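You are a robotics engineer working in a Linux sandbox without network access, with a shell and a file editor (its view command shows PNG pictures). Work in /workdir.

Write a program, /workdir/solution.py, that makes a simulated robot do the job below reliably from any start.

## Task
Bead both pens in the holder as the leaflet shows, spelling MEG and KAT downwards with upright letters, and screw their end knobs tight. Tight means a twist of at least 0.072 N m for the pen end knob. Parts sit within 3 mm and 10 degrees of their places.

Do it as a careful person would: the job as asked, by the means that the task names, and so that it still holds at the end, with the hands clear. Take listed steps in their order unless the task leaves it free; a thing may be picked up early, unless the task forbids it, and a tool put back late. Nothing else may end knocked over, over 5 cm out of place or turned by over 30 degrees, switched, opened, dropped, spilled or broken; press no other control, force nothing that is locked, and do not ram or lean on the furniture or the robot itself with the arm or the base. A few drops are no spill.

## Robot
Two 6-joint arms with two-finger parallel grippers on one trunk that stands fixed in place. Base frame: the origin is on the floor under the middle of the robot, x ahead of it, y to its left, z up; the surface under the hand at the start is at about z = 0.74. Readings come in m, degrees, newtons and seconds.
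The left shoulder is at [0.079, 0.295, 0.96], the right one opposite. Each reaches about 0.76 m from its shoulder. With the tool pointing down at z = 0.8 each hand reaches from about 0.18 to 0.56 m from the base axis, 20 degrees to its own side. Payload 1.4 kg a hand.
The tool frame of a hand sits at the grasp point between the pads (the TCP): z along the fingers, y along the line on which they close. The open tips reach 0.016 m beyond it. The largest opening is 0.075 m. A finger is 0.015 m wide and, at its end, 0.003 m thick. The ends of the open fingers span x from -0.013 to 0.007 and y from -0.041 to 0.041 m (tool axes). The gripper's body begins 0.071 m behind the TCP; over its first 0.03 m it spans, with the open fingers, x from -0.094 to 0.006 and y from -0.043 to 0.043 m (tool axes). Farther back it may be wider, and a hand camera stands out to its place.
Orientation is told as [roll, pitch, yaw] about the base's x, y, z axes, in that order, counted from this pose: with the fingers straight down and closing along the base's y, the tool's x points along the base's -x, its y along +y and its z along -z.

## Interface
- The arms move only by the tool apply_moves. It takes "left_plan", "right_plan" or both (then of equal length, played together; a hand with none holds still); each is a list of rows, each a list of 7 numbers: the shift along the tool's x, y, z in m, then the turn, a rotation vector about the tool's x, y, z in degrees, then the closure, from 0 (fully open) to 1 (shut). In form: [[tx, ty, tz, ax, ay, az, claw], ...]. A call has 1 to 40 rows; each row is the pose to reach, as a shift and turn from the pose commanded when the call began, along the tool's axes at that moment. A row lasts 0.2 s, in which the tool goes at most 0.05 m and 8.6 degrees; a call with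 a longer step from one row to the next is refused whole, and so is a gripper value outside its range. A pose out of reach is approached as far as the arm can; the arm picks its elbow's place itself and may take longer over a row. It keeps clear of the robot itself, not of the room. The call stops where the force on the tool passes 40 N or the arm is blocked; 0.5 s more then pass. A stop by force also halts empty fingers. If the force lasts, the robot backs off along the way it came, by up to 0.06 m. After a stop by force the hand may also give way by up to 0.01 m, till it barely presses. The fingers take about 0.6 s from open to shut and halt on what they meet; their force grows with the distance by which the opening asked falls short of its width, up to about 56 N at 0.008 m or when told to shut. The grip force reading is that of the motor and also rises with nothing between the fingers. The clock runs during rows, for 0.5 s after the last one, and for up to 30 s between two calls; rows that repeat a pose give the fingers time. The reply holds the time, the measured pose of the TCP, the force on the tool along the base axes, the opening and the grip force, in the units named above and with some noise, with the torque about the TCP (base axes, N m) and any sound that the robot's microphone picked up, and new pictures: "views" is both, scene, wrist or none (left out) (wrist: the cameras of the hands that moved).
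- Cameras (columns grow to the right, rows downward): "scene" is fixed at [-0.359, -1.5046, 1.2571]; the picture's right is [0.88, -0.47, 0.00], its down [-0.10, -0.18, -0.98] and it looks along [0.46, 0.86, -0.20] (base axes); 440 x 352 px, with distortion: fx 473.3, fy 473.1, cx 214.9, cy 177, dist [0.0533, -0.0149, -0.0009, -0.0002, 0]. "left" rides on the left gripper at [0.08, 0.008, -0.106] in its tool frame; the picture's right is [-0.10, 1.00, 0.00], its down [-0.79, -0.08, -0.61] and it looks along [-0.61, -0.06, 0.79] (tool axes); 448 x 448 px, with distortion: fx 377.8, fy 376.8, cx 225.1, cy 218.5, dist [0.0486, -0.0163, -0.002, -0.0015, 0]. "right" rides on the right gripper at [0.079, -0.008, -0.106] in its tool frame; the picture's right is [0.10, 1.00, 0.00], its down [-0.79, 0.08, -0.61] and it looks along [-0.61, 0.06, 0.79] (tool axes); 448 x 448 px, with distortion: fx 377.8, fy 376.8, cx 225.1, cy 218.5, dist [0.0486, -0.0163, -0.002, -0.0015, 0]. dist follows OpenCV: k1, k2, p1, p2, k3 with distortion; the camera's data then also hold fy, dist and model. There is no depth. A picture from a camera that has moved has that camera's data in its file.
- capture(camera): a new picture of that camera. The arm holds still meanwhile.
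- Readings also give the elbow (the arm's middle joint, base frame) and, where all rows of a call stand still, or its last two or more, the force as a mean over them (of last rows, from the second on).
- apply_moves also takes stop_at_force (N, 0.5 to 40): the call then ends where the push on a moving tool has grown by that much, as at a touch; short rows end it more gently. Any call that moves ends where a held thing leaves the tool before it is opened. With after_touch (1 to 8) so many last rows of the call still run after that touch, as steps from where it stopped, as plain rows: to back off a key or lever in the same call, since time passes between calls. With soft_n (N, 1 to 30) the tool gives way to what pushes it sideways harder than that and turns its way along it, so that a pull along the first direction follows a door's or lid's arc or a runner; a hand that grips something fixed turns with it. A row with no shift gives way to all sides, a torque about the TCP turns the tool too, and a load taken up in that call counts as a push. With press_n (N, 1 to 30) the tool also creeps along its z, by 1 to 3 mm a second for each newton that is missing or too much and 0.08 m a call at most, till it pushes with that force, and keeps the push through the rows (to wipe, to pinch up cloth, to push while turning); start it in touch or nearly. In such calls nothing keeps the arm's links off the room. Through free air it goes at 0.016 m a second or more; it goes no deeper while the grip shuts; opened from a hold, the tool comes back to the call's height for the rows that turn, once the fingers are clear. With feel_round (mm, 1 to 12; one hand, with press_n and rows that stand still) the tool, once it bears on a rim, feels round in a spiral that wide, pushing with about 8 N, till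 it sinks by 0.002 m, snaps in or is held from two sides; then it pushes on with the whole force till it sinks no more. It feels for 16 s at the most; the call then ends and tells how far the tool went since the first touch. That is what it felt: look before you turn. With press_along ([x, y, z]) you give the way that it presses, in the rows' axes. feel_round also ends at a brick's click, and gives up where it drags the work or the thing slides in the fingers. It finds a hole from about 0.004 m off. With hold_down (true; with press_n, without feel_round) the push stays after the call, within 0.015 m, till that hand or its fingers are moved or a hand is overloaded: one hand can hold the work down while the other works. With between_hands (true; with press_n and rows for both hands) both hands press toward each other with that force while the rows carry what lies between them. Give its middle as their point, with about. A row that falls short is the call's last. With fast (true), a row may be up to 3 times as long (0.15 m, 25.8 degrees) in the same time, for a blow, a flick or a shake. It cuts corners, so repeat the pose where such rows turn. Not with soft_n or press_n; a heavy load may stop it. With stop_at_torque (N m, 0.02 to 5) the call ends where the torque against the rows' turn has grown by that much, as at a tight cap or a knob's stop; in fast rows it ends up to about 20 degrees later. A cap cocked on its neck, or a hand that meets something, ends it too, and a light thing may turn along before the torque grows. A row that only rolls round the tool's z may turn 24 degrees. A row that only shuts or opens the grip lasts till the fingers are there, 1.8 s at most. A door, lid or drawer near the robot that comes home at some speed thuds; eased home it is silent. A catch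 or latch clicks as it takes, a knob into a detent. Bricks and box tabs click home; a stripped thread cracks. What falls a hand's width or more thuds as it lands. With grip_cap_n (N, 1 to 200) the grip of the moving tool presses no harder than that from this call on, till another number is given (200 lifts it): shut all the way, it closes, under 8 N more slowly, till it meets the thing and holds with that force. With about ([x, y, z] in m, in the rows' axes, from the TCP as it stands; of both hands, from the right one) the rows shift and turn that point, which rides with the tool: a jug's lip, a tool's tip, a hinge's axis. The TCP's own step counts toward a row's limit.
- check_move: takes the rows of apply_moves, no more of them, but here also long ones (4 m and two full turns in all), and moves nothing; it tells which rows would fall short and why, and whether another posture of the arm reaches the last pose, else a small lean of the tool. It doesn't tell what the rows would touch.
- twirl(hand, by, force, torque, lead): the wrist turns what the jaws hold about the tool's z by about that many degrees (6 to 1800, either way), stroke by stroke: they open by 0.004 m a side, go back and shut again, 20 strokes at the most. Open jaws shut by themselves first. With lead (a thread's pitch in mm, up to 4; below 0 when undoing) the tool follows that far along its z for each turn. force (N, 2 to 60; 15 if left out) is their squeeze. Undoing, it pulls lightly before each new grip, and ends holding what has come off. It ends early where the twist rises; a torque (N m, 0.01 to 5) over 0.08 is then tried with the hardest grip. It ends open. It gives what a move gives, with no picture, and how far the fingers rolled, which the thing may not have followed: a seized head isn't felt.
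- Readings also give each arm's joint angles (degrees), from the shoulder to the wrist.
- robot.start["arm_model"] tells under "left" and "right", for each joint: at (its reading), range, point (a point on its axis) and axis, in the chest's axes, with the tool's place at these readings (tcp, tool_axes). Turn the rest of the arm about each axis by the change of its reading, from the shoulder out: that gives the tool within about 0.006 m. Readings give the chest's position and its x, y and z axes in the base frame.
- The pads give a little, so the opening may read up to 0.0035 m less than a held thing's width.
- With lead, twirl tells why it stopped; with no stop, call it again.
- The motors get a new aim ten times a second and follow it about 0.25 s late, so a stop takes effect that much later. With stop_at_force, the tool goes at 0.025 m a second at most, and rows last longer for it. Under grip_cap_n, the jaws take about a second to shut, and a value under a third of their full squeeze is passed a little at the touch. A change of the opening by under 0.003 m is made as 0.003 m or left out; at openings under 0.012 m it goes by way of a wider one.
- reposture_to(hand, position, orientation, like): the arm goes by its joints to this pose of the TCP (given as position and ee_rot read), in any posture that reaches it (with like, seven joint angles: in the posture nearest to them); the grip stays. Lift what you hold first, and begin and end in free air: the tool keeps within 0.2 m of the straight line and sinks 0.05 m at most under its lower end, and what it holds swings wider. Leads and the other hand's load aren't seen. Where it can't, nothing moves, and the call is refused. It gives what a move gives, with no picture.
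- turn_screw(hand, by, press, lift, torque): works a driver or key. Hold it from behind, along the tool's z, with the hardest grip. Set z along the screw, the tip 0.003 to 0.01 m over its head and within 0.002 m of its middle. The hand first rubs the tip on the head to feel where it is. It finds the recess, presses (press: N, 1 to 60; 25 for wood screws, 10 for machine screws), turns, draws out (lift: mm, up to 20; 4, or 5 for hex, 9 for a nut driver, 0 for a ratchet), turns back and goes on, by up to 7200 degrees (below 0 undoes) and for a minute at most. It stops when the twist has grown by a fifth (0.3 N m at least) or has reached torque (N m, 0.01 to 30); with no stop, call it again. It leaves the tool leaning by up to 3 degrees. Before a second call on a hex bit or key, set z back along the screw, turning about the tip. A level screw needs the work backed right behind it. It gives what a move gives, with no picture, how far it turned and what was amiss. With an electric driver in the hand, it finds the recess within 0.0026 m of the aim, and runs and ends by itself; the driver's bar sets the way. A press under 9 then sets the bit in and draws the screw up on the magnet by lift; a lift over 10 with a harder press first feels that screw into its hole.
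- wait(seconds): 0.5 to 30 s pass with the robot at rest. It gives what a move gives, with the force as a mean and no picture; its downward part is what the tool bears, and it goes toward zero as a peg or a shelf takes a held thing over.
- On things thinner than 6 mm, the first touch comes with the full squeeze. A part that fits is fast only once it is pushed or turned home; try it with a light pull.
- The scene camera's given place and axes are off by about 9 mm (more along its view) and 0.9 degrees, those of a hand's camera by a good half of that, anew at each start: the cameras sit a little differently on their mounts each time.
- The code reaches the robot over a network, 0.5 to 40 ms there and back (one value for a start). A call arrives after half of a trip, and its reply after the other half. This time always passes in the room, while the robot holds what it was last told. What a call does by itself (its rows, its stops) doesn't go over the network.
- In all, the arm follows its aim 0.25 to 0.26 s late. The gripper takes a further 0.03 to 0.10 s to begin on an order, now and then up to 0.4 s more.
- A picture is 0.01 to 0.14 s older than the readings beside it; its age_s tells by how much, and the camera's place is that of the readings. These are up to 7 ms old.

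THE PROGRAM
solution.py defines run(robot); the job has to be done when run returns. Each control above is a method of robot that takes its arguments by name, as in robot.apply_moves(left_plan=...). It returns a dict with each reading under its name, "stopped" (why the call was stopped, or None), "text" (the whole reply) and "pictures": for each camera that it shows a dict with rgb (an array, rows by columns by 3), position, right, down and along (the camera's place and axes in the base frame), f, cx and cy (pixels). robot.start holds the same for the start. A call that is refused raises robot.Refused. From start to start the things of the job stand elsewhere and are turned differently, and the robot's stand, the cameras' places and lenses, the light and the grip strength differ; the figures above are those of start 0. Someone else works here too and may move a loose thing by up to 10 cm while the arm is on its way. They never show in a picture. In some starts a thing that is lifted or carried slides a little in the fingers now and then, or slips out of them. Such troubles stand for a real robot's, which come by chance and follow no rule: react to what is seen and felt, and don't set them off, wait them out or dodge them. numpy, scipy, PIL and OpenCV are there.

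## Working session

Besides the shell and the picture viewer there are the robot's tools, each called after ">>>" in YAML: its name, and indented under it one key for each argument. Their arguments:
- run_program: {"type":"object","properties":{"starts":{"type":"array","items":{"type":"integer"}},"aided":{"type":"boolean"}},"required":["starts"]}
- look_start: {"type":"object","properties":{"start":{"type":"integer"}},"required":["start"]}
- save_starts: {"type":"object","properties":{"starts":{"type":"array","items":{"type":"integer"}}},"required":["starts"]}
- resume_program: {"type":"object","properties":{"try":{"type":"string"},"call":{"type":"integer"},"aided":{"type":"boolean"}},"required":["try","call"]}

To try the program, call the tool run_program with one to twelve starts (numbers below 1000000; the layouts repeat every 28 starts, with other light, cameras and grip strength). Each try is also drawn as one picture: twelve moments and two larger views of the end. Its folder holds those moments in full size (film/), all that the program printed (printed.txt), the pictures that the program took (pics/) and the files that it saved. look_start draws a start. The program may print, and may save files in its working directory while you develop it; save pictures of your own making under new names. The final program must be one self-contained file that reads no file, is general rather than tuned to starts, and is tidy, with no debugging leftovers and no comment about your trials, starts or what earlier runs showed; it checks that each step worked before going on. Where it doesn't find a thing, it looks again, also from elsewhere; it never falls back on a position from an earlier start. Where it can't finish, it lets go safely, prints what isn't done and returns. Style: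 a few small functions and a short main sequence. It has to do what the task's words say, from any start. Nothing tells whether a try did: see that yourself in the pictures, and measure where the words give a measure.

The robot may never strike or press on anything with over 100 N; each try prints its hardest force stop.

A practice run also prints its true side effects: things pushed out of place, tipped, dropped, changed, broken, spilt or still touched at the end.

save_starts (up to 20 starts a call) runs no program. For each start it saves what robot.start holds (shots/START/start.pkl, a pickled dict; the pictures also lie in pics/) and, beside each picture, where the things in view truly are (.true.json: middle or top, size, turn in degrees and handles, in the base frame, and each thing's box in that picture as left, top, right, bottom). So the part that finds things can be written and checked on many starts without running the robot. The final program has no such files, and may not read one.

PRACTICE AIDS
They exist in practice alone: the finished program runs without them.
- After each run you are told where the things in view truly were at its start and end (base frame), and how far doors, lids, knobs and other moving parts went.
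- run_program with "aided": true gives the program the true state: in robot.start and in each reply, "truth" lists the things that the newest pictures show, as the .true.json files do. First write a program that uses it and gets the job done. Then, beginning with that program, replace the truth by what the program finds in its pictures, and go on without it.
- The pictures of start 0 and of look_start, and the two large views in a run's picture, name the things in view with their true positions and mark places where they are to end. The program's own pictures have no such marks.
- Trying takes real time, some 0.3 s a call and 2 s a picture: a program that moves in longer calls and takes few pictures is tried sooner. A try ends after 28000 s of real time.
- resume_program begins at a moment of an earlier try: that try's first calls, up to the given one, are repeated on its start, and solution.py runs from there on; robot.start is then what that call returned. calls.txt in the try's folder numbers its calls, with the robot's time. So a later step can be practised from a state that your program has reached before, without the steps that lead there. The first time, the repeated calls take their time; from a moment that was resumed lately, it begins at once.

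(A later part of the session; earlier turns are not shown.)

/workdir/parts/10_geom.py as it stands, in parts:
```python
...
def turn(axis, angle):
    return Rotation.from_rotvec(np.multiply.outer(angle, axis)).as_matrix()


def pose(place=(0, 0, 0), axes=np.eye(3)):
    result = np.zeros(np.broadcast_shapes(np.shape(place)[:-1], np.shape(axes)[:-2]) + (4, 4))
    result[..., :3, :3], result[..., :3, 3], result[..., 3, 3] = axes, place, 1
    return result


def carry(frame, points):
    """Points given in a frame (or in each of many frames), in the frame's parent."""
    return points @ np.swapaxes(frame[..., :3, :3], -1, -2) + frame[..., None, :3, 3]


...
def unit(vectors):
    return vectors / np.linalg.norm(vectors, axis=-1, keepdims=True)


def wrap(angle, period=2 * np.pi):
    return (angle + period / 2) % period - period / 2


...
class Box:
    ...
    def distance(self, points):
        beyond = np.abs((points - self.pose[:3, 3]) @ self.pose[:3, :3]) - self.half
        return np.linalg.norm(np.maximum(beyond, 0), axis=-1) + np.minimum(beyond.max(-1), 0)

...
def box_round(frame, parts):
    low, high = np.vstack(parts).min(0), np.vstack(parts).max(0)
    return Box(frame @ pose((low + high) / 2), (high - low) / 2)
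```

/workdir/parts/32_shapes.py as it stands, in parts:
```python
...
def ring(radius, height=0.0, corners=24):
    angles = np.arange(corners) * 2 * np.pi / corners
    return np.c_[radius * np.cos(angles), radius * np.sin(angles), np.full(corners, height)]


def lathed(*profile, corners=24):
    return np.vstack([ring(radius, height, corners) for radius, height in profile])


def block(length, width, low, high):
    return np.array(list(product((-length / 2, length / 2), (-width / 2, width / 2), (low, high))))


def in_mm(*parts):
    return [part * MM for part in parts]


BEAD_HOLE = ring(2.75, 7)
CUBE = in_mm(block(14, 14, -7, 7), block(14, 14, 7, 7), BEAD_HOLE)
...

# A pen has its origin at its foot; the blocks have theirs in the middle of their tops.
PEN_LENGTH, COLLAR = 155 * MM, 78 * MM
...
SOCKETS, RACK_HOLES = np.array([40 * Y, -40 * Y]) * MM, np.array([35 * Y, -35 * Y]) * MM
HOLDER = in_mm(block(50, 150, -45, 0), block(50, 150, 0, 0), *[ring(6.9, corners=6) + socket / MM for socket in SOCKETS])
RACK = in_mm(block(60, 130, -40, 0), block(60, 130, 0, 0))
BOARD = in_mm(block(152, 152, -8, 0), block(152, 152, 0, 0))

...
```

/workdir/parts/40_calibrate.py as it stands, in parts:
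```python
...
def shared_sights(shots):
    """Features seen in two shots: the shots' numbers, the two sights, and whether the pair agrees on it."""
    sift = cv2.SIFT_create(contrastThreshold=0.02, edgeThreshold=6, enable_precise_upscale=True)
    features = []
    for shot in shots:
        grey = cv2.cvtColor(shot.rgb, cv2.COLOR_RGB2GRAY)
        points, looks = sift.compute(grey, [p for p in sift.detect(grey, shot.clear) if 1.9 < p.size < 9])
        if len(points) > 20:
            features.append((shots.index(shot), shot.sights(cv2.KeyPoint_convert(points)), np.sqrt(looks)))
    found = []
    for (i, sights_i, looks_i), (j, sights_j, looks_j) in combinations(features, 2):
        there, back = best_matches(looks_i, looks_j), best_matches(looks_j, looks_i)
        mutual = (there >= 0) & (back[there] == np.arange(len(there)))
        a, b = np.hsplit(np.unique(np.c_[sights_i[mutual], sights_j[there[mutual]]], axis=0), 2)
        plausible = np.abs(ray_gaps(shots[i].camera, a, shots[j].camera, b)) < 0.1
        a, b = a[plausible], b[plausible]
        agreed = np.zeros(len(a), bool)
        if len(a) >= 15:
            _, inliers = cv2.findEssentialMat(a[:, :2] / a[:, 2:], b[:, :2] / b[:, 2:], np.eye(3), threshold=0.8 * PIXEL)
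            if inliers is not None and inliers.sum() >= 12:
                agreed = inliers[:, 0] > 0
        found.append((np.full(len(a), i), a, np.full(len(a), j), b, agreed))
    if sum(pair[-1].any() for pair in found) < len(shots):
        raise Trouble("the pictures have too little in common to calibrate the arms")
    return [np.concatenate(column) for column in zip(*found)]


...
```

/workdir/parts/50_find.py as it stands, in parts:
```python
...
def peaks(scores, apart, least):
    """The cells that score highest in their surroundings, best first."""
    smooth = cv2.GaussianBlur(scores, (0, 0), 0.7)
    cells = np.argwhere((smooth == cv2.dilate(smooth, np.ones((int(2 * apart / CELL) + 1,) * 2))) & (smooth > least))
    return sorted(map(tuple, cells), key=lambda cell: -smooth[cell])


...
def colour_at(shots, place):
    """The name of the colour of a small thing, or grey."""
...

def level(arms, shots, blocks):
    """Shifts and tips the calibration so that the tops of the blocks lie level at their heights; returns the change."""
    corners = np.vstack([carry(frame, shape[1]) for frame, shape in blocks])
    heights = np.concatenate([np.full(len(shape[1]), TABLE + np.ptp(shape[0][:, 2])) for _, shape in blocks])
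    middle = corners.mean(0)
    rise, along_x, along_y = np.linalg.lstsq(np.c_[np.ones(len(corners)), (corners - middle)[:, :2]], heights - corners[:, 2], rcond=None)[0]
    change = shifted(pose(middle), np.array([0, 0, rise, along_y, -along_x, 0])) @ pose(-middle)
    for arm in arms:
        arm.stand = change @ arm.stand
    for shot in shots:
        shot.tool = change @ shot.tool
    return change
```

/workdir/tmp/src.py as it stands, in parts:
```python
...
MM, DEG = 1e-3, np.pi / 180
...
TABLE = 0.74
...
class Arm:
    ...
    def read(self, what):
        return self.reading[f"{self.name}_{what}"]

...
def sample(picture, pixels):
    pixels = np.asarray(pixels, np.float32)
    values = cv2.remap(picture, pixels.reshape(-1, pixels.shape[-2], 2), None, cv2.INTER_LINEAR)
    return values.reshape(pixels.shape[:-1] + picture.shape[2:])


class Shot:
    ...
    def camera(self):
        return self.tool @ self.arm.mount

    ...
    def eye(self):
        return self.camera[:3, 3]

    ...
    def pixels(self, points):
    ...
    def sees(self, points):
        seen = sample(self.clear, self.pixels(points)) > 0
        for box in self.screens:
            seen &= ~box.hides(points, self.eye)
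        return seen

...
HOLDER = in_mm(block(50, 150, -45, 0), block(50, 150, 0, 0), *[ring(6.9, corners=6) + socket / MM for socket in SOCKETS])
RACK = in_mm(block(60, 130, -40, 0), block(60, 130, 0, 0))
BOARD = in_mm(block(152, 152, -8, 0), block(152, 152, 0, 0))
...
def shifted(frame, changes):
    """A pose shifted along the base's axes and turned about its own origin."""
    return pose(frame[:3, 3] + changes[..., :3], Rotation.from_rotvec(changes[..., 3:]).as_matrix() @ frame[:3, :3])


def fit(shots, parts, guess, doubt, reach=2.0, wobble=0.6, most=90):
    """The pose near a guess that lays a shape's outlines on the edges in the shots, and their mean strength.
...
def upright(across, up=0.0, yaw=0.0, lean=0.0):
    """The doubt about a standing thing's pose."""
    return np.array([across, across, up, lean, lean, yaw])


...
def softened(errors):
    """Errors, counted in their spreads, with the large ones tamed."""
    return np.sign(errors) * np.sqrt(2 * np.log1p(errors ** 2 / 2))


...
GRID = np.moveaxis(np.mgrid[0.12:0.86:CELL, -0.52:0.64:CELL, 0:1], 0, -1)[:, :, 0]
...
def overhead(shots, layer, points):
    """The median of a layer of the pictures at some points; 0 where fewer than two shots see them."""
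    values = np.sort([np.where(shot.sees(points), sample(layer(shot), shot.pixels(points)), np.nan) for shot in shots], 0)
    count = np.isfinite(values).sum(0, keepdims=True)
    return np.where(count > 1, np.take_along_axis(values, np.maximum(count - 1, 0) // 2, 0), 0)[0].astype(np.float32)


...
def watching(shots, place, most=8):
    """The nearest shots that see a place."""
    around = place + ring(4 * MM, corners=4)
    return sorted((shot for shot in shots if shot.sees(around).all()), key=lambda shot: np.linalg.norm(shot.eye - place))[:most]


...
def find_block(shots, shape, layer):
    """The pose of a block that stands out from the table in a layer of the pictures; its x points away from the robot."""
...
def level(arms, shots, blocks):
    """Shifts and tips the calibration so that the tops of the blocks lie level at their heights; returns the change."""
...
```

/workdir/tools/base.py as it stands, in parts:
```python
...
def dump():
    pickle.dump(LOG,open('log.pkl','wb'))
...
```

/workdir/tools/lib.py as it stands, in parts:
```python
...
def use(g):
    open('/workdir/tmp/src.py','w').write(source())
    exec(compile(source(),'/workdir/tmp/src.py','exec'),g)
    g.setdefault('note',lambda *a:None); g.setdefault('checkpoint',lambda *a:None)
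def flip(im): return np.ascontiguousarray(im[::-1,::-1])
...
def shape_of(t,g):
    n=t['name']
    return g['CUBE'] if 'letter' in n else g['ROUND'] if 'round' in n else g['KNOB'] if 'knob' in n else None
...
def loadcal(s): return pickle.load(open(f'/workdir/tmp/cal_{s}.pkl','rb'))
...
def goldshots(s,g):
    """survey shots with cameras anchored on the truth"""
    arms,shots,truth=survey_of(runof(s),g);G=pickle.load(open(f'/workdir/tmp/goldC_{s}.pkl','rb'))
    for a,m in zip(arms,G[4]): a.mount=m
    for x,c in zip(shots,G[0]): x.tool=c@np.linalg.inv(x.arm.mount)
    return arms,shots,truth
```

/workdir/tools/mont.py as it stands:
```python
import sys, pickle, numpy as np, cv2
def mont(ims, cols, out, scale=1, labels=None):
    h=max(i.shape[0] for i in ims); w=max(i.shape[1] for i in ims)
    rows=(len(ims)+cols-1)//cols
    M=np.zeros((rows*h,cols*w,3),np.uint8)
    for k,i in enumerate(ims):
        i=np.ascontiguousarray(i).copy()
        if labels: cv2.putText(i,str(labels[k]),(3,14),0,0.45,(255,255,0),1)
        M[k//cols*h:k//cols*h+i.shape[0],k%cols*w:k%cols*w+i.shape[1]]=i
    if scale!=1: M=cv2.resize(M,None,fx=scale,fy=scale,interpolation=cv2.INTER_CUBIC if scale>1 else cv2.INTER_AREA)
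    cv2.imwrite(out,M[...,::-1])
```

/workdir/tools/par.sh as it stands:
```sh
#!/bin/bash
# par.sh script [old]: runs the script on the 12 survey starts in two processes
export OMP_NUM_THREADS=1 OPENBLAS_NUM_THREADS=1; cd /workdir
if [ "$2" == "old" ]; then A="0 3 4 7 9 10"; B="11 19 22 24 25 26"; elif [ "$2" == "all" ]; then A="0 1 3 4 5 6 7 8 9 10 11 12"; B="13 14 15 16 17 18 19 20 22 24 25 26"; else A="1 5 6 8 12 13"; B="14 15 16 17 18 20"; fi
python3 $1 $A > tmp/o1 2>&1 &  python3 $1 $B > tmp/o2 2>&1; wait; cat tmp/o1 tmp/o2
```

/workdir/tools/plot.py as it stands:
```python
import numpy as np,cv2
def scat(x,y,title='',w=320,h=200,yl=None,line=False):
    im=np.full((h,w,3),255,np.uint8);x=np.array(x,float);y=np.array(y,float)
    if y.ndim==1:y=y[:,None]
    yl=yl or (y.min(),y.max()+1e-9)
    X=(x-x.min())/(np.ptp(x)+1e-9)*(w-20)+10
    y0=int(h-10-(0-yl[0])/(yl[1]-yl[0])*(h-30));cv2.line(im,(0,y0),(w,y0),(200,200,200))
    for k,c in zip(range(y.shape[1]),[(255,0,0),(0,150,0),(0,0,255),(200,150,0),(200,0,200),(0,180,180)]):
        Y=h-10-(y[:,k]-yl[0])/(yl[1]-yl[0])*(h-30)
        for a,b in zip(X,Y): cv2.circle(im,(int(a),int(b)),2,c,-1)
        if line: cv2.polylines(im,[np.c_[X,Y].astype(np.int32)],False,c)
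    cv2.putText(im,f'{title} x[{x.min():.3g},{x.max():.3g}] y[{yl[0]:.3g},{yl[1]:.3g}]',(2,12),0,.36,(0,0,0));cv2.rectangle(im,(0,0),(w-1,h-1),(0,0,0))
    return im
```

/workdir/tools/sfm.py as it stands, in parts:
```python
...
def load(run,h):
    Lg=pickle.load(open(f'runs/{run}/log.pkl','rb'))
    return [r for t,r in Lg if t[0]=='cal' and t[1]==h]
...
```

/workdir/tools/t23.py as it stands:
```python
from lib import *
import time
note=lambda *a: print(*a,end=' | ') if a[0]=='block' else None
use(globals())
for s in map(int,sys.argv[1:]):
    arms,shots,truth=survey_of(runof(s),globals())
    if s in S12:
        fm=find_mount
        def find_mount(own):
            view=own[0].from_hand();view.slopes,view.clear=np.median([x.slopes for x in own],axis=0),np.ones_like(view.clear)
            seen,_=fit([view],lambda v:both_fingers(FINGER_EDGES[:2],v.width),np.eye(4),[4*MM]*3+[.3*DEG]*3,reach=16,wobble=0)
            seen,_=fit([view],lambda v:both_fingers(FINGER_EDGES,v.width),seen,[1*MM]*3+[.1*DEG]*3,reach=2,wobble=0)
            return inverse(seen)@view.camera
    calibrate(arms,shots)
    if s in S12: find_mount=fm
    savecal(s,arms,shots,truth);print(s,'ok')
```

```bash
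cd /workdir; sed -i 's/if sum(pair\[-1\].any() for pair in found) < len(shots):/if sum(pair[-1].any() for pair in found) < len(shots) \/ 2:/' parts/40_calibrate.py
export OMP_NUM_THREADS=1 OPENBLAS_NUM_THREADS=1; (python3 tools/t23.py 4 5 6 7 8 & python3 tools/t23.py 9 10 11 12; wait)
cat > tools/t24.py <<'E'
from lib import *
import time
note=lambda *a: print(*a[2:],end=' ') if a[0]=='block' else None
use(globals())
for s in map(int,sys.argv[1:]):
    arms,shots,truth=loadcal(s);t0=time.time();print(s,end=' ')
    T={t['name']:t for t in truth}
    B=[(find_block(shots,sh,l)[0],sh) for sh,l in ((HOLDER,woodness),(RACK,woodness),(BOARD,lightness))]
    ch=level(arms,shots,B);F=[ch@f for f,_ in B]
    def err(f,t,per): return ((f[:2,3]-t['centre'][:2])/MM).round(0),round(wrap(np.degrees(np.arctan2(f[1,0],f[0,0]))-t['yaw'],per))
    print(F[0][:3,3].round(3),round(np.degrees(np.arctan2(F[0][1,0],F[0][0,0]))),*err(F[1],T['pen rack'],180),*err(F[2],T['bead peg board'],90),'z',np.round([(f[2,3]-h)/MM for f,h in zip(F,(.785,.78,.748))],1),round(time.time()-t0))
E
time tools/par.sh tools/t24.py all
```

```text
9 ok
10 ok
11 ok
12 ok
4 ok
5 ok
6 ok
7 ok
8 ok
0 [np.float64(1.68), np.float64(0.73), np.float64(0.7)] [np.float64(1.39), np.float64(0.92), np.float64(0.83)] [np.float64(1.44), np.float64(0.57), np.float64(0.77)] [0.558 0.103 0.787] 0 [4. 2.] 0 [7. 3.] 0 z [ 1.8 -0.8 -1.1] 4
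1 [np.float64(1.57), np.float64(0.68), np.float64(0.78)] [np.float64(1.57), np.float64(0.93), np.float64(0.95)] [np.float64(1.15), np.float64(0.81), np.float64(0.31)] [0.499 0.054 0.787] 0 [-5.  4.] 0 [-2.  4.] 0 z [ 1.9 -0.9 -1. ] 5
3 [np.float64(1.4), np.float64(0.55), np.float64(0.67)] [np.float64(0.78), np.float64(1.35), np.float64(0.96)] [np.float64(0.46), np.float64(1.2), np.float64(0.2)] [0.514 0.103 0.787] 0 [10.  4.] 0 [13.  2.] 0 z [ 1.8 -0.8 -1. ] 4
4 [np.float64(1.61), np.float64(0.53), np.float64(0.54)] [np.float64(1.32), np.float64(0.9), np.float64(0.63)] [np.float64(0.22), np.float64(1.42), np.float64(0.69)] [0.501 0.005 0.787] 0 [-5.  4.] 0 [-1.  4.] 0 z [ 1.6 -0.6 -1.1] 4
5 [np.float64(1.71), np.float64(0.72), np.float64(0.62)] [np.float64(1.55), np.float64(0.94), np.float64(1.2)] [np.float64(1.45), np.float64(0.84), np.float64(0.36)] [0.507 0.049 0.786] 0 [ 4. -1.] 0 [ 2. -1.] -1 z [ 1.5 -0.9 -0.6] 5
6 [np.float64(1.79), np.float64(0.7), np.float64(0.94)] [np.float64(1.57), np.float64(1.16), np.float64(0.76)] [np.float64(0.98), np.float64(1.56), np.float64(0.71)] [ 0.498 -0.002  0.787] 0 [-4. -2.] 0 [-7. -2.] 0 z [ 2.1 -1.1 -1. ] 5
7 [np.float64(1.74), np.float64(0.63), np.float64(0.81)] [np.float64(1.24), np.float64(1.13), np.float64(0.58)] [np.float64(1.46), np.float64(0.53), np.float64(0.68)] [0.507 0.148 0.787] 0 [ 3. -3.] 0 [ 5. -4.] 0 z [ 1.5 -0.5 -1. ] 4
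8 [np.float64(1.68), np.float64(0.72), np.float64(0.79)] [np.float64(1.48), np.float64(0.92), np.float64(0.96)] [np.float64(1.31), np.float64(0.33), np.float64(0.11)] [0.497 0.055 0.787] 0 [-8.  6.] 0 [-3.  4.] 0 z [ 2.  -0.8 -1.2] 4
9 [np.float64(1.24), np.float64(0.48), np.float64(0.69)] [np.float64(0.94), np.float64(0.49), np.float64(1.51)] [np.float64(1.6), np.float64(1.05), np.float64(0.58)] [ 0.777 -0.104  0.786] 45 [466. -73.] 72 [10.  7.] 0 z [ 1.  -0.3 -0.7] 4
10 [np.float64(1.47), np.float64(0.72), np.float64(0.97)] [np.float64(1.46), np.float64(0.91), np.float64(0.98)] [np.float64(0.56), np.float64(0.89), np.float64(1.18)] [0.554 0.098 0.786] 0 [-0. -2.] 0 [ 1. -2.] 0 z [ 1.3 -0.7 -0.6] 4
11 [np.float64(1.62), np.float64(0.94), np.float64(0.71)] [np.float64(0.94), np.float64(1.35), np.float64(0.84)] [np.float64(0.58), np.float64(1.2), np.float64(0.48)] [0.551 0.147 0.787] 0 [-1. -3.] 0 [-2. -4.] 0 z [ 2.3 -1.1 -1.2] 4
12 [np.float64(1.6), np.float64(0.69), np.float64(0.78)] [np.float64(1.14), np.float64(0.89), np.float64(1.02)] [np.float64(1.39), np.float64(0.3), np.float64(0.66)] [0.501 0.056 0.786] 0 [-3.  7.] 1 [1. 6.] 1 z [ 1.3 -0.5 -0.8] 5
13 [np.float64(1.65), np.float64(0.61), np.float64(0.67)] [np.float64(1.49), np.float64(0.91), np.float64(0.99)] [np.float64(1.37), np.float64(0.85), np.float64(0.55)] [0.496 0.059 0.787] 1 [-11.   9.] 0 [-3.  7.] 1 z [ 2.1 -1.  -1.1] 5
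14 [np.float64(1.85), np.float64(1.6), np.float64(0.95)] [np.float64(1.85), np.float64(0.92), np.float64(0.87)] [np.float64(1.46), np.float64(0.54), np.float64(0.38)] [0.498 0.101 0.787] 0 [-7.  1.] 0 [-4.  1.] 0 z [ 1.9 -0.7 -1.1] 5
15 [np.float64(1.77), np.float64(0.86), np.float64(0.8)] [np.float64(1.65), np.float64(1.07), np.float64(0.77)] [np.float64(1.09), np.float64(1.3), np.float64(0.46)] [0.497 0.151 0.787] 0 [-7.  0.] 0 [-7. -0.] 0 z [ 1.5 -0.9 -0.7] 5
16 [np.float64(1.72), np.float64(0.89), np.float64(1.47)] [np.float64(1.1), np.float64(1.62), np.float64(1.02)] [np.float64(1.35), np.float64(0.87), np.float64(0.34)] [0.507 0.149 0.787] 0 [ 3. -1.] 0 [ 4. -2.] 0 z [ 1.8 -0.9 -0.9] 5
17 [np.float64(1.52), np.float64(0.64), np.float64(0.85)] [np.float64(1.42), np.float64(0.82), np.float64(1.24)] [np.float64(1.3), np.float64(0.61), np.float64(0.82)] [0.507 0.047 0.787] -1 [ 4. -3.] -1 [ 1. -3.] -1 z [ 1.8 -0.8 -1. ] 5
18 [np.float64(1.87), np.float64(0.64), np.float64(1.76)] [np.float64(1.7), np.float64(1.06), np.float64(1.03)] [np.float64(1.49), np.float64(0.49), np.float64(1.4)] [0.512 0.101 0.786] 0 [ 7. -0.] 0 [10. -0.] 0 z [ 1.4 -0.6 -0.8] 4
19 [np.float64(1.68), np.float64(0.69), np.float64(0.56)] [np.float64(1.41), np.float64(0.91), np.float64(1.12)] [np.float64(0.52), np.float64(1.28), np.float64(0.09)] [0.501 0.004 0.787] 0 [-4.  5.] 1 [1. 4.] 1 z [ 2.2 -0.8 -1.4] 4
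20 [np.float64(1.76), np.float64(0.58), np.float64(0.58)] [np.float64(1.64), np.float64(1.02), np.float64(0.66)] [np.float64(0.93), np.float64(1.53), np.float64(0.58)] [0.502 0.001 0.787] 0 [-5.  2.] 0 [2. 2.] 0 z [ 1.6 -0.1 -1.4] 5
22 [np.float64(1.75), np.float64(0.64), np.float64(0.66)] [np.float64(1.39), np.float64(0.95), np.float64(0.61)] [np.float64(1.37), np.float64(0.46), np.float64(0.87)] [0.503 0.05  0.787] 0 [-1.  1.] 0 [ 2. -0.] 0 z [ 1.9 -0.8 -1.1] 4
24 [np.float64(1.37), np.float64(0.52), np.float64(0.55)] [np.float64(1.15), np.float64(0.8), np.float64(0.68)] [np.float64(1.2), np.float64(0.8), np.float64(0.46)] [0.5   0.049 0.787] 0 [-3. -2.] 0 [-4. -2.] 0 z [ 1.5 -0.8 -0.7] 4
25 [np.float64(1.76), np.float64(1.04), np.float64(0.58)] [np.float64(1.28), np.float64(0.63), np.float64(0.65)] [np.float64(1.49), np.float64(0.57), np.float64(0.55)] [0.569 0.146 0.786] 0 [  18. -206.] 63 [16. -6.] 0 z [ 0.9 -0.6 -0.3] 4
26 [np.float64(1.51), np.float64(0.67), np.float64(0.71)] [np.float64(1.33), np.float64(0.9), np.float64(0.66)] [np.float64(1.26), np.float64(0.77), np.float64(0.71)] [0.507 0.1   0.787] 0 [ 3. -0.] 0 [ 4. -1.] -1 z [ 1.9 -0.9 -1. ] 4
real	0m53.332s
user	1m41.168s
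sys	0m1.977s
```

```bash
cd /workdir; cat > tools/t25.py <<'E'
from lib import *
use(globals())
ims=[]
for s in (9,25):
    arms,shots,truth=loadcal(s)
    print([ (t['name'],t['centre'],t['yaw']) for t in truth if 'rack' in t['name'] or 'leaf' in t['name']])
    ims+=[flip(shots[k].rgb) for k in (1,5,7)]
    for h in (.745,.785): ims.append(cv2.resize(cv2.applyColorMap(np.uint8(overhead(shots,woodness,GRID+h*Z)*255),cv2.COLORMAP_INFERNO)[::-1,::-1,::-1],(448,286)))
    ims.append(cv2.resize(cv2.applyColorMap(np.uint8(np.clip(overhead(shots,lightness,GRID+.785*Z)*4+80,0,255)),cv2.COLORMAP_INFERNO)[::-1,::-1,::-1],(448,286)))
mont(ims,3,'tmp/a.png',scale=.8)
for s in (5,13,14):
    arms,shots,truth=goldshots(s,globals());c={5:(.505,.05),13:(.5,.05),14:(.505,.1)}[s]
    own=watching(shots,np.array([*c,.785]),12)
    f,_=fit(own,HOLDER,pose([*c,.785]),upright(4*MM,3*MM,2*DEG),reach=6)
    for parts in (HOLDER,HOLDER[1:2],HOLDER[2:],HOLDER[2:3],HOLDER[3:]):
        g,st=fit(own,parts,f,upright(1*MM,2*MM,.3*DEG),reach=3);print(s,g[:3,3],round(st,2))
E
python3 tools/t25.py
```

```text
[('pen rack', [0.255, 0.546, 0.76], -24.0)]
[('pen rack', [0.558, 0.362, 0.76], -60.0)]
5 [0.5046 0.0502 0.7862] 1.75
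5 [0.5044 0.0503 0.7866] 1.8
5 [0.5053 0.0502 0.7853] 2.22
5 [0.5051 0.0503 0.7854] 2.19
5 [0.5053 0.0502 0.7852] 2.25
13 [0.5044 0.0499 0.7864] 1.67
13 [0.5042 0.05   0.7868] 1.74
13 [0.5049 0.0499 0.7857] 2.13
13 [0.5049 0.05   0.7857] 2.1
13 [0.5049 0.0498 0.7857] 2.16
14 [0.5046 0.1001 0.7864] 1.85
14 [0.5045 0.1002 0.7866] 1.96
14 [0.5053 0.1001 0.7855] 2.42
14 [0.5051 0.1002 0.7857] 2.44
14 [0.5053 0.1001 0.7855] 2.4
```

View /workdir/tmp/a.png

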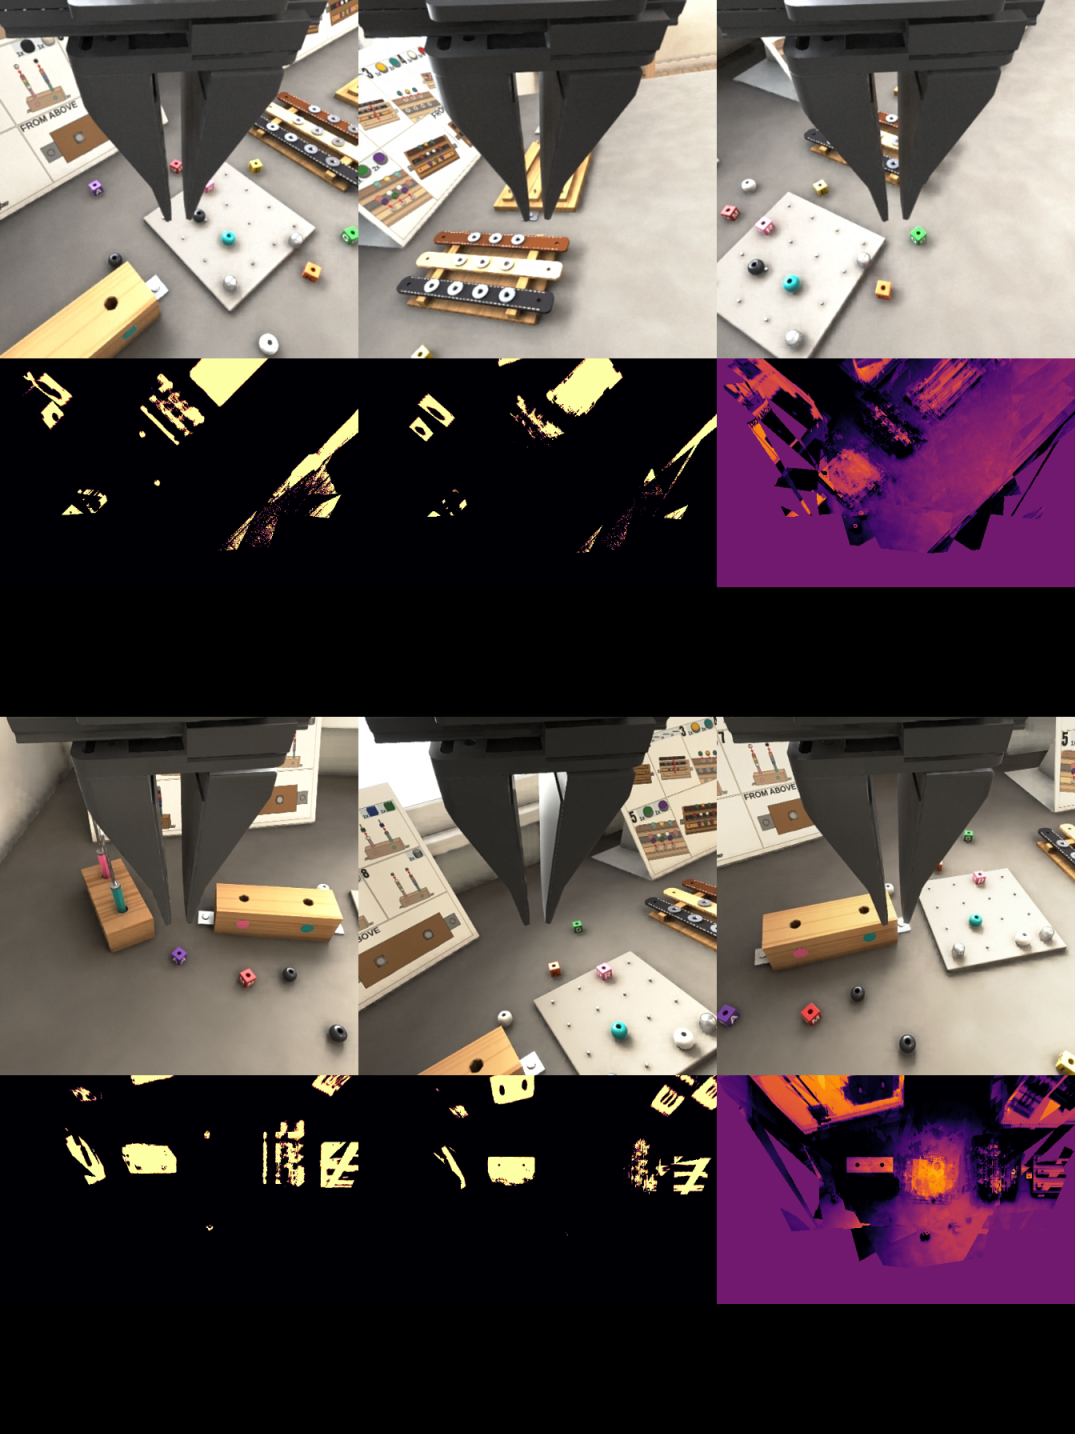

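```bash
cd /workdir; cat > tools/t26.py <<'E'
from lib import *
use(globals())
for s in map(int,sys.argv[1:]):
    arms,shots,truth=goldshots(s,globals());print(s,end=' ')
    for sh,l in ((HOLDER,woodness),(RACK,woodness),(BOARD,lightness)):
        f,st=find_block(shots,sh,l);own=watching(shots,f[:3,3],12)
        r=[f[2,3]]+[fit(own,p,f,upright(MM,2*MM,.3*DEG,.3*DEG),reach=3)[0][2,3] for p in (sh[:1],sh[1:2])]
        print((np.array(r)/MM).round(1),(f[:2,2]/DEG).round(2),end=' | ')
    print()
E
tools/par.sh tools/t26.py
```

```text
1 [786.5 786.8 786.5] [-0.42 -0.17] | [779.7 779.7 780.1] [-0.11 -0.14] | [745.4 748.  746.5] [ 0.58 -0.08] | 
5 [786.3 786.5 786.4] [-0.37 -0.22] | [779.6 779.8 780.1] [-0.01 -0.36] | [745.7 747.2 746.4] [ 0.58 -0.04] | 
6 [785.6 785.7 785.6] [-0.55 -0.12] | [777.6 777.6 778. ] [-0.45 -0.09] | [744.7 746.4 745.4] [0.23 0.22] | 
8 [786.5 786.8 786.5] [-0.28 -0.07] | [779.6 779.5 780.2] [-0.21 -0.47] | [745.  747.8 746.3] [ 0.41 -0.22] | 
12 [786.7 786.9 786.7] [-0.53 -0.13] | [780.1 780.3 780.4] [-0.3  -0.34] | [745.2 746.8 746.3] [ 0.7 -0.2] | 
13 [786.4 786.7 786.4] [-0.51 -0.12] | [779.4 779.4 779.7] [-0.26 -0.13] | [745.4 747.2 746.4] [ 0.26 -0.28] | 
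14 [786.4 786.8 786.4] [-0.26 -0.  ] | [779.7 779.8 779.8] [0.11 0.1 ] | [745.  748.2 746.4] [ 0.54 -0.01] | 
15 [786.2 786.4 786.3] [-0.49 -0.04] | [779.1 779.3 779.4] [-0.08  0.14] | [745.5 747.5 746.6] [ 0.33 -0.21] | 
16 [786.2 786.6 786.3] [-0.32 -0.03] | [779.6 779.6 780.4] [ 0.02 -0.39] | [745.  745.7 746. ] [ 0.35 -0.13] | 
17 [786.6 786.8 786.7] [-0.49 -0.05] | [780.4 780.5 780.6] [-0.09 -0.08] | [745.4 748.9 746.5] [0.52 0.41] | 
18 [786.2 786.7 786.4] [-0.41 -0.06] | [779.8 780.1 780.1] [ 0.06 -0.2 ] | [745.3 747.7 746.4] [ 0.36 -0.09] | 
20 [788.5 788.5 788.2] [0.32 0.31] | [786.  786.2 786.4] [ 1.14 -0.48] | [744.8 745.5 745.7] [0.46 0.27] | 
```

```bash
cd /workdir; python3 - <<'E'
p='parts/32_shapes.py';s=open(p).read()
a=s.index('BEAD_HOLE =');b=s.index('# A pen has')
s=s[:a]+'''HOLES = [ring(2.65, 7), ring(2.65, -7)]
CUBE = in_mm(block(14, 14, -7, 7), block(14, 14, 7, 7), block(14, 14, -7, -7), *HOLES)
ROUND = in_mm(lathed(*[(np.sqrt(8.5 ** 2 - z ** 2), z) for z in np.linspace(-7, 7, 9)]), *HOLES)
KNOB = in_mm(lathed((7, -8), (7, 3), (6, 5.5), (3.5, 7.3), (0, 8)), ring(7, -8))
'''+s[b:]
s=s.replace('block(50, 150, -45, 0)','block(50, 150, -46, 0)').replace('block(152, 152, -8, 0)','block(152, 152, -6, 0)')
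open(p,'w').write(s)
p='parts/50_find.py';s=open(p).read()
s=s[:s.index('def level(')]+'''def level(arms, shots, points, heights):
    """Shifts and tips the calibration so that some points come to their known heights; returns the change."""
    middle = points.mean(0)
    terms = np.c_[np.ones(len(points)), (points - middle)[:, :2]]
    rise, along_x, along_y = least_squares(lambda plane: softened((terms @ plane + points[:, 2] - heights) / MM), np.zeros(3), x_scale=MM).x
    change = shifted(pose(middle), np.array([0, 0, rise, along_y, -along_x, 0])) @ pose(-middle)
    for arm in arms:
        arm.stand = change @ arm.stand
    for shot in shots:
        shot.tool = change @ shot.tool
    return change


@dataclass(eq=False)
class Piece:
    """A bead or a knob; the z of its pose runs along its hole, towards its proper top."""
    name: str
    pose: np.ndarray
    strength: float = 0.0

    @property
    def shape(self):
        return CUBE if self.name in LETTERS else KNOB if self.name == "knob" else ROUND

    @property
    def place(self):
        return self.pose[:3, 3]

    @property
    def stands(self):
        return (abs(self.pose[2, 2]) if self.shape is ROUND else self.pose[2, 2]) > 0.9

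    def parts(self, shot):
        """The body, and the ends that are turned towards the camera."""
        towards = unit(shot.eye - self.place) @ self.pose[:3, 2]
        return self.shape[:1] + [end for end in self.shape[1:] if np.sign(end[0, 2]) * towards > 0.15]

    def fitted(self, shots, doubt, **options):
        return Piece(self.name, *fit(shots, self.parts, self.pose, doubt, **options))


def stroke(*corners):
    return np.reshape(corners, (-1, 2))


# The letter on each colour of cube, as strokes in mm, and whether it is darker (-1) or lighter (1) than the cube.
LETTERS = {"red": (1, [stroke(-3, -3.7, -3, 3.7, 0, -3.5, 3, 3.7, 3, -3.7)]),
           "yellow": (-1, [stroke(2.8, 3.5, -2.4, 3.5, -2.4, -3.5, 2.8, -3.5), stroke(-2.4, 0, 2.4, 0)]),
           "green": (1, [stroke(3, 2, 1.5, 3.6, -1, 3.6, -3.1, 1.6, -3.1, -1.6, -1, -3.6, 1.5, -3.6, 3.2, -2.3, 3.2, -0.3, 0.5, -0.3)]),
           "orange": (-1, [stroke(-2.5, 3.7, -2.5, -3.7), stroke(2.6, 3.7, -2.5, -1.2), stroke(-0.7, 0.5, 2.8, -3.7)]),
           "purple": (1, [stroke(-3.1, -3.7, 0, 3.7, 3.1, -3.7), stroke(-2, -1.6, 2, -1.6)]),
           "blue": (1, [stroke(-3, 3.5, 3, 3.5), stroke(0, 3.5, 0, -3.7)]),
           "pink": (1, [stroke(-2.5, -3.7, -2.5, 3.5, 2, 3.5, 2.7, 1.7, 2, 0, -2.5, 0), stroke(0.5, 0, 2.8, -3.7)])}
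WAYS_UP = Rotation.from_rotvec(np.array([0 * X, X, -X, Y, -Y, 2 * X]) * np.pi / 2).as_matrix()


def pattern(values):
    return unit(np.ravel(values - np.mean(values)) + 1e-9)


def read_cube(shots, cube):
    """The cube with its pose turned so that its letters, as the shots show them, stand along z."""
    ink, strokes = LETTERS[cube.name]
    across, up = np.meshgrid(*[np.linspace(-5.5, 5.5, 23)] * 2)
    letter = cv2.polylines(np.zeros((23, 23), np.float32), [np.int32(16 * (2 * line + 11)) for line in strokes], False, ink, 2, shift=4)
    letter, hole = (pattern(cv2.GaussianBlur(face, (0, 0), 1.3)) for face in (letter, -np.float32(np.hypot(across, up) < 2.7)))
    faces = [(turn(Z, k * np.pi / 2), letter) for k in range(4)] + [(turn(Y, side * np.pi / 2), hole) for side in (1, -1)]

    def likeness(frame):
        total = 0
        for (axes, expected), shot in product(faces, shots):
            face = frame @ pose(axes=axes)
            points = carry(face, np.dstack([np.full_like(up, 7), across, up]) * MM)
            width = unit(shot.eye - cube.place) @ face[:3, 0] / np.linalg.norm(shot.eye - cube.place)
            if width > 0.8 and shot.sees(points).all():
                total += width ** 2 * pattern(sample(shot.lab, shot.pixels(points))[..., 0]) @ expected
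        return total

    frames = cube.pose @ pose(axes=WAYS_UP)
    scores = [likeness(frame) for frame in frames]
    cube.scores = scores
    result = Piece(cube.name, frames[np.argmax(scores)], cube.strength); result.scores = scores
    return result


def identify(shots, place):
    """The piece that lies about at a place, at its best fit."""
    colour = colour_at(shots, place)
    if colour in LETTERS:
        guesses = [Piece(colour, pose(place, turn(Z, yaw * DEG))) for yaw in (0, 30, 60)]
    else:
        ways = [np.eye(3)] + [turn(Z, yaw * DEG) @ turn(Y, np.pi / 2) for yaw in range(0, 360, 45)]
        guesses = [Piece("white" if colour == "grey" else colour, pose(place, axes)) for axes in ways[:5]]
        guesses += [Piece("knob", pose(place + (axes[2, 2] > 0.5) * MM * Z, axes)) for axes in ways if colour == "grey"]
    fits = [guess.fitted(shots[:5], upright(2 * MM, MM, 15 * DEG), reach=3, most=24) for guess in guesses]
    best = max(fits, key=lambda piece: piece.strength + 0.1 * piece.stands)
    if best.shape is CUBE:
        best = read_cube(shots, best)
    result = best.fitted(shots, upright(MM, 1.5 * MM, 4 * DEG), reach=1.5)
    result.scores = getattr(best, 'scores', [f.strength for f in fits])
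    return result


def find_pieces(shots, board):
    """All that looks like a bead or a knob on the table and on the peg board."""
    points = GRID + np.where(board.distance(GRID + board.pose[2, 3] * Z) < 0, TABLE + 15 * MM, TABLE + 7 * MM)[..., None] * Z
    odd = overhead(shots, lambda shot: shot.oddness, points)
    found = []
    for cell in peaks(odd, 12 * MM, 9):
        own = watching(shots, points[cell])
        if len(own) > 1:
            found.append(identify(own, points[cell])); found[-1].odd = odd[cell]; found[-1].n = len(own)
    return found


'''
open(p,'w').write(s)
E
cat > tools/t27.py <<'E'
from lib import *
import time
use(globals())
for s in map(int,sys.argv[1:]):
    arms,shots,truth=loadcal(s);t0=time.time()
    B=[(find_block(shots,sh,l)[0],sh) for sh,l in ((HOLDER,woodness),(RACK,woodness),(BOARD,lightness))]
    if s in (9,25): B=[B[0],B[2]] if s==25 else [B[2]]
    ch=level(arms,shots,np.vstack([carry(f,sh[1]) for f,sh in B]),np.concatenate([np.full(8,TABLE+np.ptp(sh[0][:,2])) for f,sh in B]))
    boxes=[box_round(ch@f,sh) for f,sh in B]
    for a in arms: a.screens+=boxes[:-1]
    P=find_pieces(shots,boxes[-1])
    pickle.dump((P,boxes),open(f'/workdir/tmp/pieces_{s}.pkl','wb'))
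    small=[t for t in truth if shape_of(t,globals()) is not None]
    for p in P:
        t=min(small,key=lambda t:np.linalg.norm(t['centre']-p.place));d=np.linalg.norm(t['centre']-p.place);real=d<.02
        nm='knob' if 'knob' in t['name'] else t['name'].split()[0]
        good=real and nm==p.name and p.stands==(t['tilt']<20)
        if real: t['hit']=1
        print('OK ' if good else 'BAD' if real else 'FP ',s,p.name,nm if real else '',p.place.round(3),'dz',round((p.place[2]-t['centre'][2])/MM,1),'odd',round(float(p.odd)),'n',p.n,'st',round(p.strength,2),'up',p.pose[2,2].round(1),np.round(p.scores,1 if p.shape is CUBE else 2))
    for t in small:
        if 'hit' not in t: print('MISS',s,t['name'],t['centre'],len(watching(shots,np.array(t['centre']))))
    print('TIME',s,round(time.time()-t0),len(P))
E
time tools/par.sh tools/t27.py > tmp/o; grep -c ^OK tmp/o; grep -c ^FP tmp/o; grep -v '^OK\|^FP' tmp/o | cut -c1-200
```

```text
150
948
BAD 1 white knob [ 0.453 -0.254  0.742] dz -5.4 odd 27 n 6 st 0.73 up 1.0 [0.71 0.63 0.61 0.59 0.63 0.62 0.61 0.67 0.62 0.68 0.63 0.69 0.68 0.63]
TIME 1 29 90
BAD 5 pink pink [ 0.533 -0.173  0.752] dz -3.3 odd 28 n 8 st 0.78 up 0.0 [-4.1 -1.8 -1.9  4.4 -1.5 -1. ]
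BAD 5 knob knob [ 0.419 -0.219  0.754] dz -2.4 odd 24 n 8 st 0.96 up 0.0 [0.75 0.71 0.72 0.83 0.78 0.84 0.96 0.7  0.77 0.82 0.78 0.8  0.76 0.76]
BAD 5 white knob [ 0.421 -0.102  0.75 ] dz -5.8 odd 25 n 8 st 0.82 up 1.0 [0.76 0.64 0.74 0.72 0.71 0.73 0.81 0.74 0.68 0.8  0.82 0.74 0.72 0.65]
TIME 5 36 93
BAD 6 green green [ 0.307 -0.293  0.748] dz 0.7 odd 29 n 3 st 1.49 up 0.0 [-0.9 -0.2 -0.1  0.4  0.5 -0.8]
BAD 6 white pink [ 0.55  -0.227  0.753] dz -2.5 odd 29 n 7 st 1.2 up 1.0 [1.18 0.97 1.25 1.18 1.19 1.15 0.92 1.13 1.19 1.06 1.11 1.04 1.19 1.15]
BAD 6 black white [ 0.435 -0.321  0.742] dz -4.6 odd 25 n 5 st 0.86 up 1.0 [0.87 0.75 0.75 0.78 0.77]
BAD 6 knob white [ 0.57  -0.084  0.75 ] dz 2.7 odd 22 n 8 st 1.21 up 0.0 [0.69 0.64 0.74 0.66 0.68 0.65 0.47 0.6  0.59 0.68 0.91 0.7  0.66 0.57]
MISS 6 pen end knob [0.453, -0.262, 0.756] 6
TIME 6 31 86
BAD 8 white knob [ 0.451 -0.209  0.748] dz -8.2 odd 18 n 7 st 0.97 up 0.0 [0.62 0.9  0.81 0.69 0.83 0.73 0.8  0.77 0.84 0.64 0.82 0.74 0.67 0.86]
TIME 8 32 91
BAD 12 black white [ 0.319 -0.186  0.743] dz -4.1 odd 29 n 5 st 0.81 up 1.0 [0.78 0.79 0.82 0.84 0.8 ]
TIME 12 31 90
MISS 13 pen end knob [0.459, -0.206, 0.756] 7
TIME 13 33 88
BAD 14 red pink [ 0.535 -0.106  0.751] dz -4.3 odd 28 n 8 st 0.94 up 1.0 [ 3.7 -4.5 -5.8 -3.7 -4.   2.3]
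BAD 14 black white [ 0.279 -0.225  0.744] dz -2.9 odd 25 n 5 st 0.65 up 1.0 [0.6  0.5  0.45 0.49 0.46]
TIME 14 32 99
TIME 15 36 109
BAD 16 black knob [ 0.434 -0.101  0.748] dz -7.9 odd 28 n 8 st 0.64 up 1.0 [0.59 0.5  0.51 0.51 0.52]
TIME 16 38 106
MISS 17 pen end knob [0.438, -0.128, 0.756] 8
TIME 17 32 89
BAD 18 black knob [ 0.44  -0.161  0.749] dz -7.3 odd 30 n 8 st 0.69 up 1.0 [0.62 0.64 0.66 0.61 0.63]
BAD 18 black blue [ 0.442 -0.105  0.749] dz -5.5 odd 29 n 8 st 1.04 up 1.0 [1.07 0.77 0.81 0.95 0.76]
BAD 18 red pink [ 0.57  -0.124  0.749] dz -5.7 odd 28 n 8 st 1.13 up 1.0 [ 1.2 -2.3 -3.3 -2.3 -2.8 -0.3]
BAD 18 black white [ 0.37  -0.234  0.745] dz -1.7 odd 26 n 6 st 0.69 up 1.0 [0.7  0.6  0.56 0.6  0.63]
BAD 18 black knob [0.569 0.037 0.743] dz -5.2 odd 24 n 8 st 0.87 up 1.0 [0.88 0.84 0.85 0.73 0.85]
TIME 18 30 86
TIME 20 35 89
real	3m23.489s
user	6m31.074s
sys	0m1.783s
```

```bash
cd /workdir; python3 - <<'E'
import re,numpy as np
for tag in ('OK','FP'):
    R=[(l.split()[2],float(re.search(r' st (\S+)',l)[1]),float(re.search(r' odd (\S+)',l)[1]),float(re.search(r' dz (\S+)',l)[1])) for l in open('/workdir/tmp/o') if l.startswith(tag)]
    for n in sorted({r[0] for r in R}):
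        v=np.array([r[1:] for r in R if r[0]==n]);print(tag,n,len(v),'st',np.percentile(v[:,0],[0,10,50,90,100]).round(2),'odd',np.percentile(v[:,1],[0,50,100]),'dz',np.percentile(v[:,2],[0,50,100]) if tag=='OK' else '')
E
cat > tools/t28.py <<'E'
from lib import *
use(globals())
ims=[]
for s in (6,18):
    arms,shots,truth=loadcal(s);P,boxes=pickle.load(open(f'/workdir/tmp/pieces_{s}.pkl','rb'))
    B=[(find_block(shots,sh,l)[0],sh) for sh,l in ((HOLDER,woodness),(RACK,woodness),(BOARD,lightness))]
    ch=level(arms,shots,np.vstack([carry(f,sh[1]) for f,sh in B]),np.concatenate([np.full(8,TABLE+np.ptp(sh[0][:,2])) for f,sh in B]))
    for a in arms: a.screens+=boxes[:-1]
    board=boxes[-1];points = GRID + np.where(board.distance(GRID + board.pose[2, 3] * Z) < 0, TABLE + 15 * MM, TABLE + 7 * MM)[..., None] * Z
    odd = overhead(shots, lambda shot: shot.oddness, points)
    im=cv2.resize(cv2.applyColorMap(np.uint8(odd*8),cv2.COLORMAP_INFERNO)[...,::-1],None,fx=2,fy=2)
    for p in P:
        c=(p.place-GRID[0,0])/MM;cv2.circle(im,(int(c[1]),int(c[0])),12,(0,255,0) if p.strength>1.1 else (90,90,255),1)
    ims.append(flip(im))
mont(ims,1,'tmp/a.png',scale=1)
E
python3 tools/t28.py
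```

```text
OK black 24 st [0.5  0.92 1.18 1.46 1.65] odd [19. 26. 30.] dz [-2.3 -0.2  1.1]
OK blue 11 st [1.52 1.67 1.79 1.87 1.92] odd [28. 29. 30.] dz [-3.7 -0.8  0.8]
OK green 11 st [1.37 1.64 1.8  1.97 2.03] odd [28. 30. 30.] dz [-1.8 -0.4  1. ]
OK knob 16 st [0.81 0.92 1.02 1.12 1.17] odd [19. 23. 28.] dz [-2.4  -0.75  0.7 ]
OK orange 12 st [1.7  1.74 1.86 1.94 2.05] odd [29. 30. 30.] dz [-1.9  -0.95  2.7 ]
OK pink 8 st [1.64 1.68 1.74 1.8  1.8 ] odd [26. 28. 29.] dz [-1.1 -0.2  0.3]
OK purple 12 st [1.61 1.63 1.88 2.   2.05] odd [28. 29. 30.] dz [-3.6  -0.65  0.9 ]
OK red 12 st [1.56 1.64 1.76 1.78 1.88] odd [28. 29. 30.] dz [-2.6  -0.45  0.1 ]
OK teal 12 st [1.28 1.38 1.48 1.64 1.66] odd [27. 30. 30.] dz [-1.8 -0.1  0.6]
OK white 20 st [1.65 1.7  1.88 1.96 2.04] odd [23. 27. 28.] dz [-0.5  0.5  5.4]
OK yellow 12 st [1.78 1.81 1.98 2.12 2.14] odd [30. 30. 30.] dz [-1.7  -0.05  1.1 ]
FP black 99 st [0.02 0.23 0.55 0.89 1.59] odd [10. 21. 30.] dz 
FP green 5 st [0.99 0.99 1.   1.08 1.08] odd [21. 23. 26.] dz 
FP knob 283 st [0.04 0.5  0.98 1.93 2.21] odd [ 9. 26. 30.] dz 
FP orange 301 st [0.09 0.31 0.79 1.17 1.67] odd [ 9. 24. 30.] dz 
FP purple 6 st [0.86 0.9  0.96 1.1  1.16] odd [21. 23. 24.] dz 
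FP red 2 st [0.7  0.72 0.82 0.92 0.95] odd [17.  18.5 20. ] dz 
FP white 211 st [0.09 0.46 0.8  1.43 2.01] odd [10. 26. 30.] dz 
FP yellow 41 st [0.43 0.67 1.02 1.17 1.39] odd [11. 29. 30.] dz 
```

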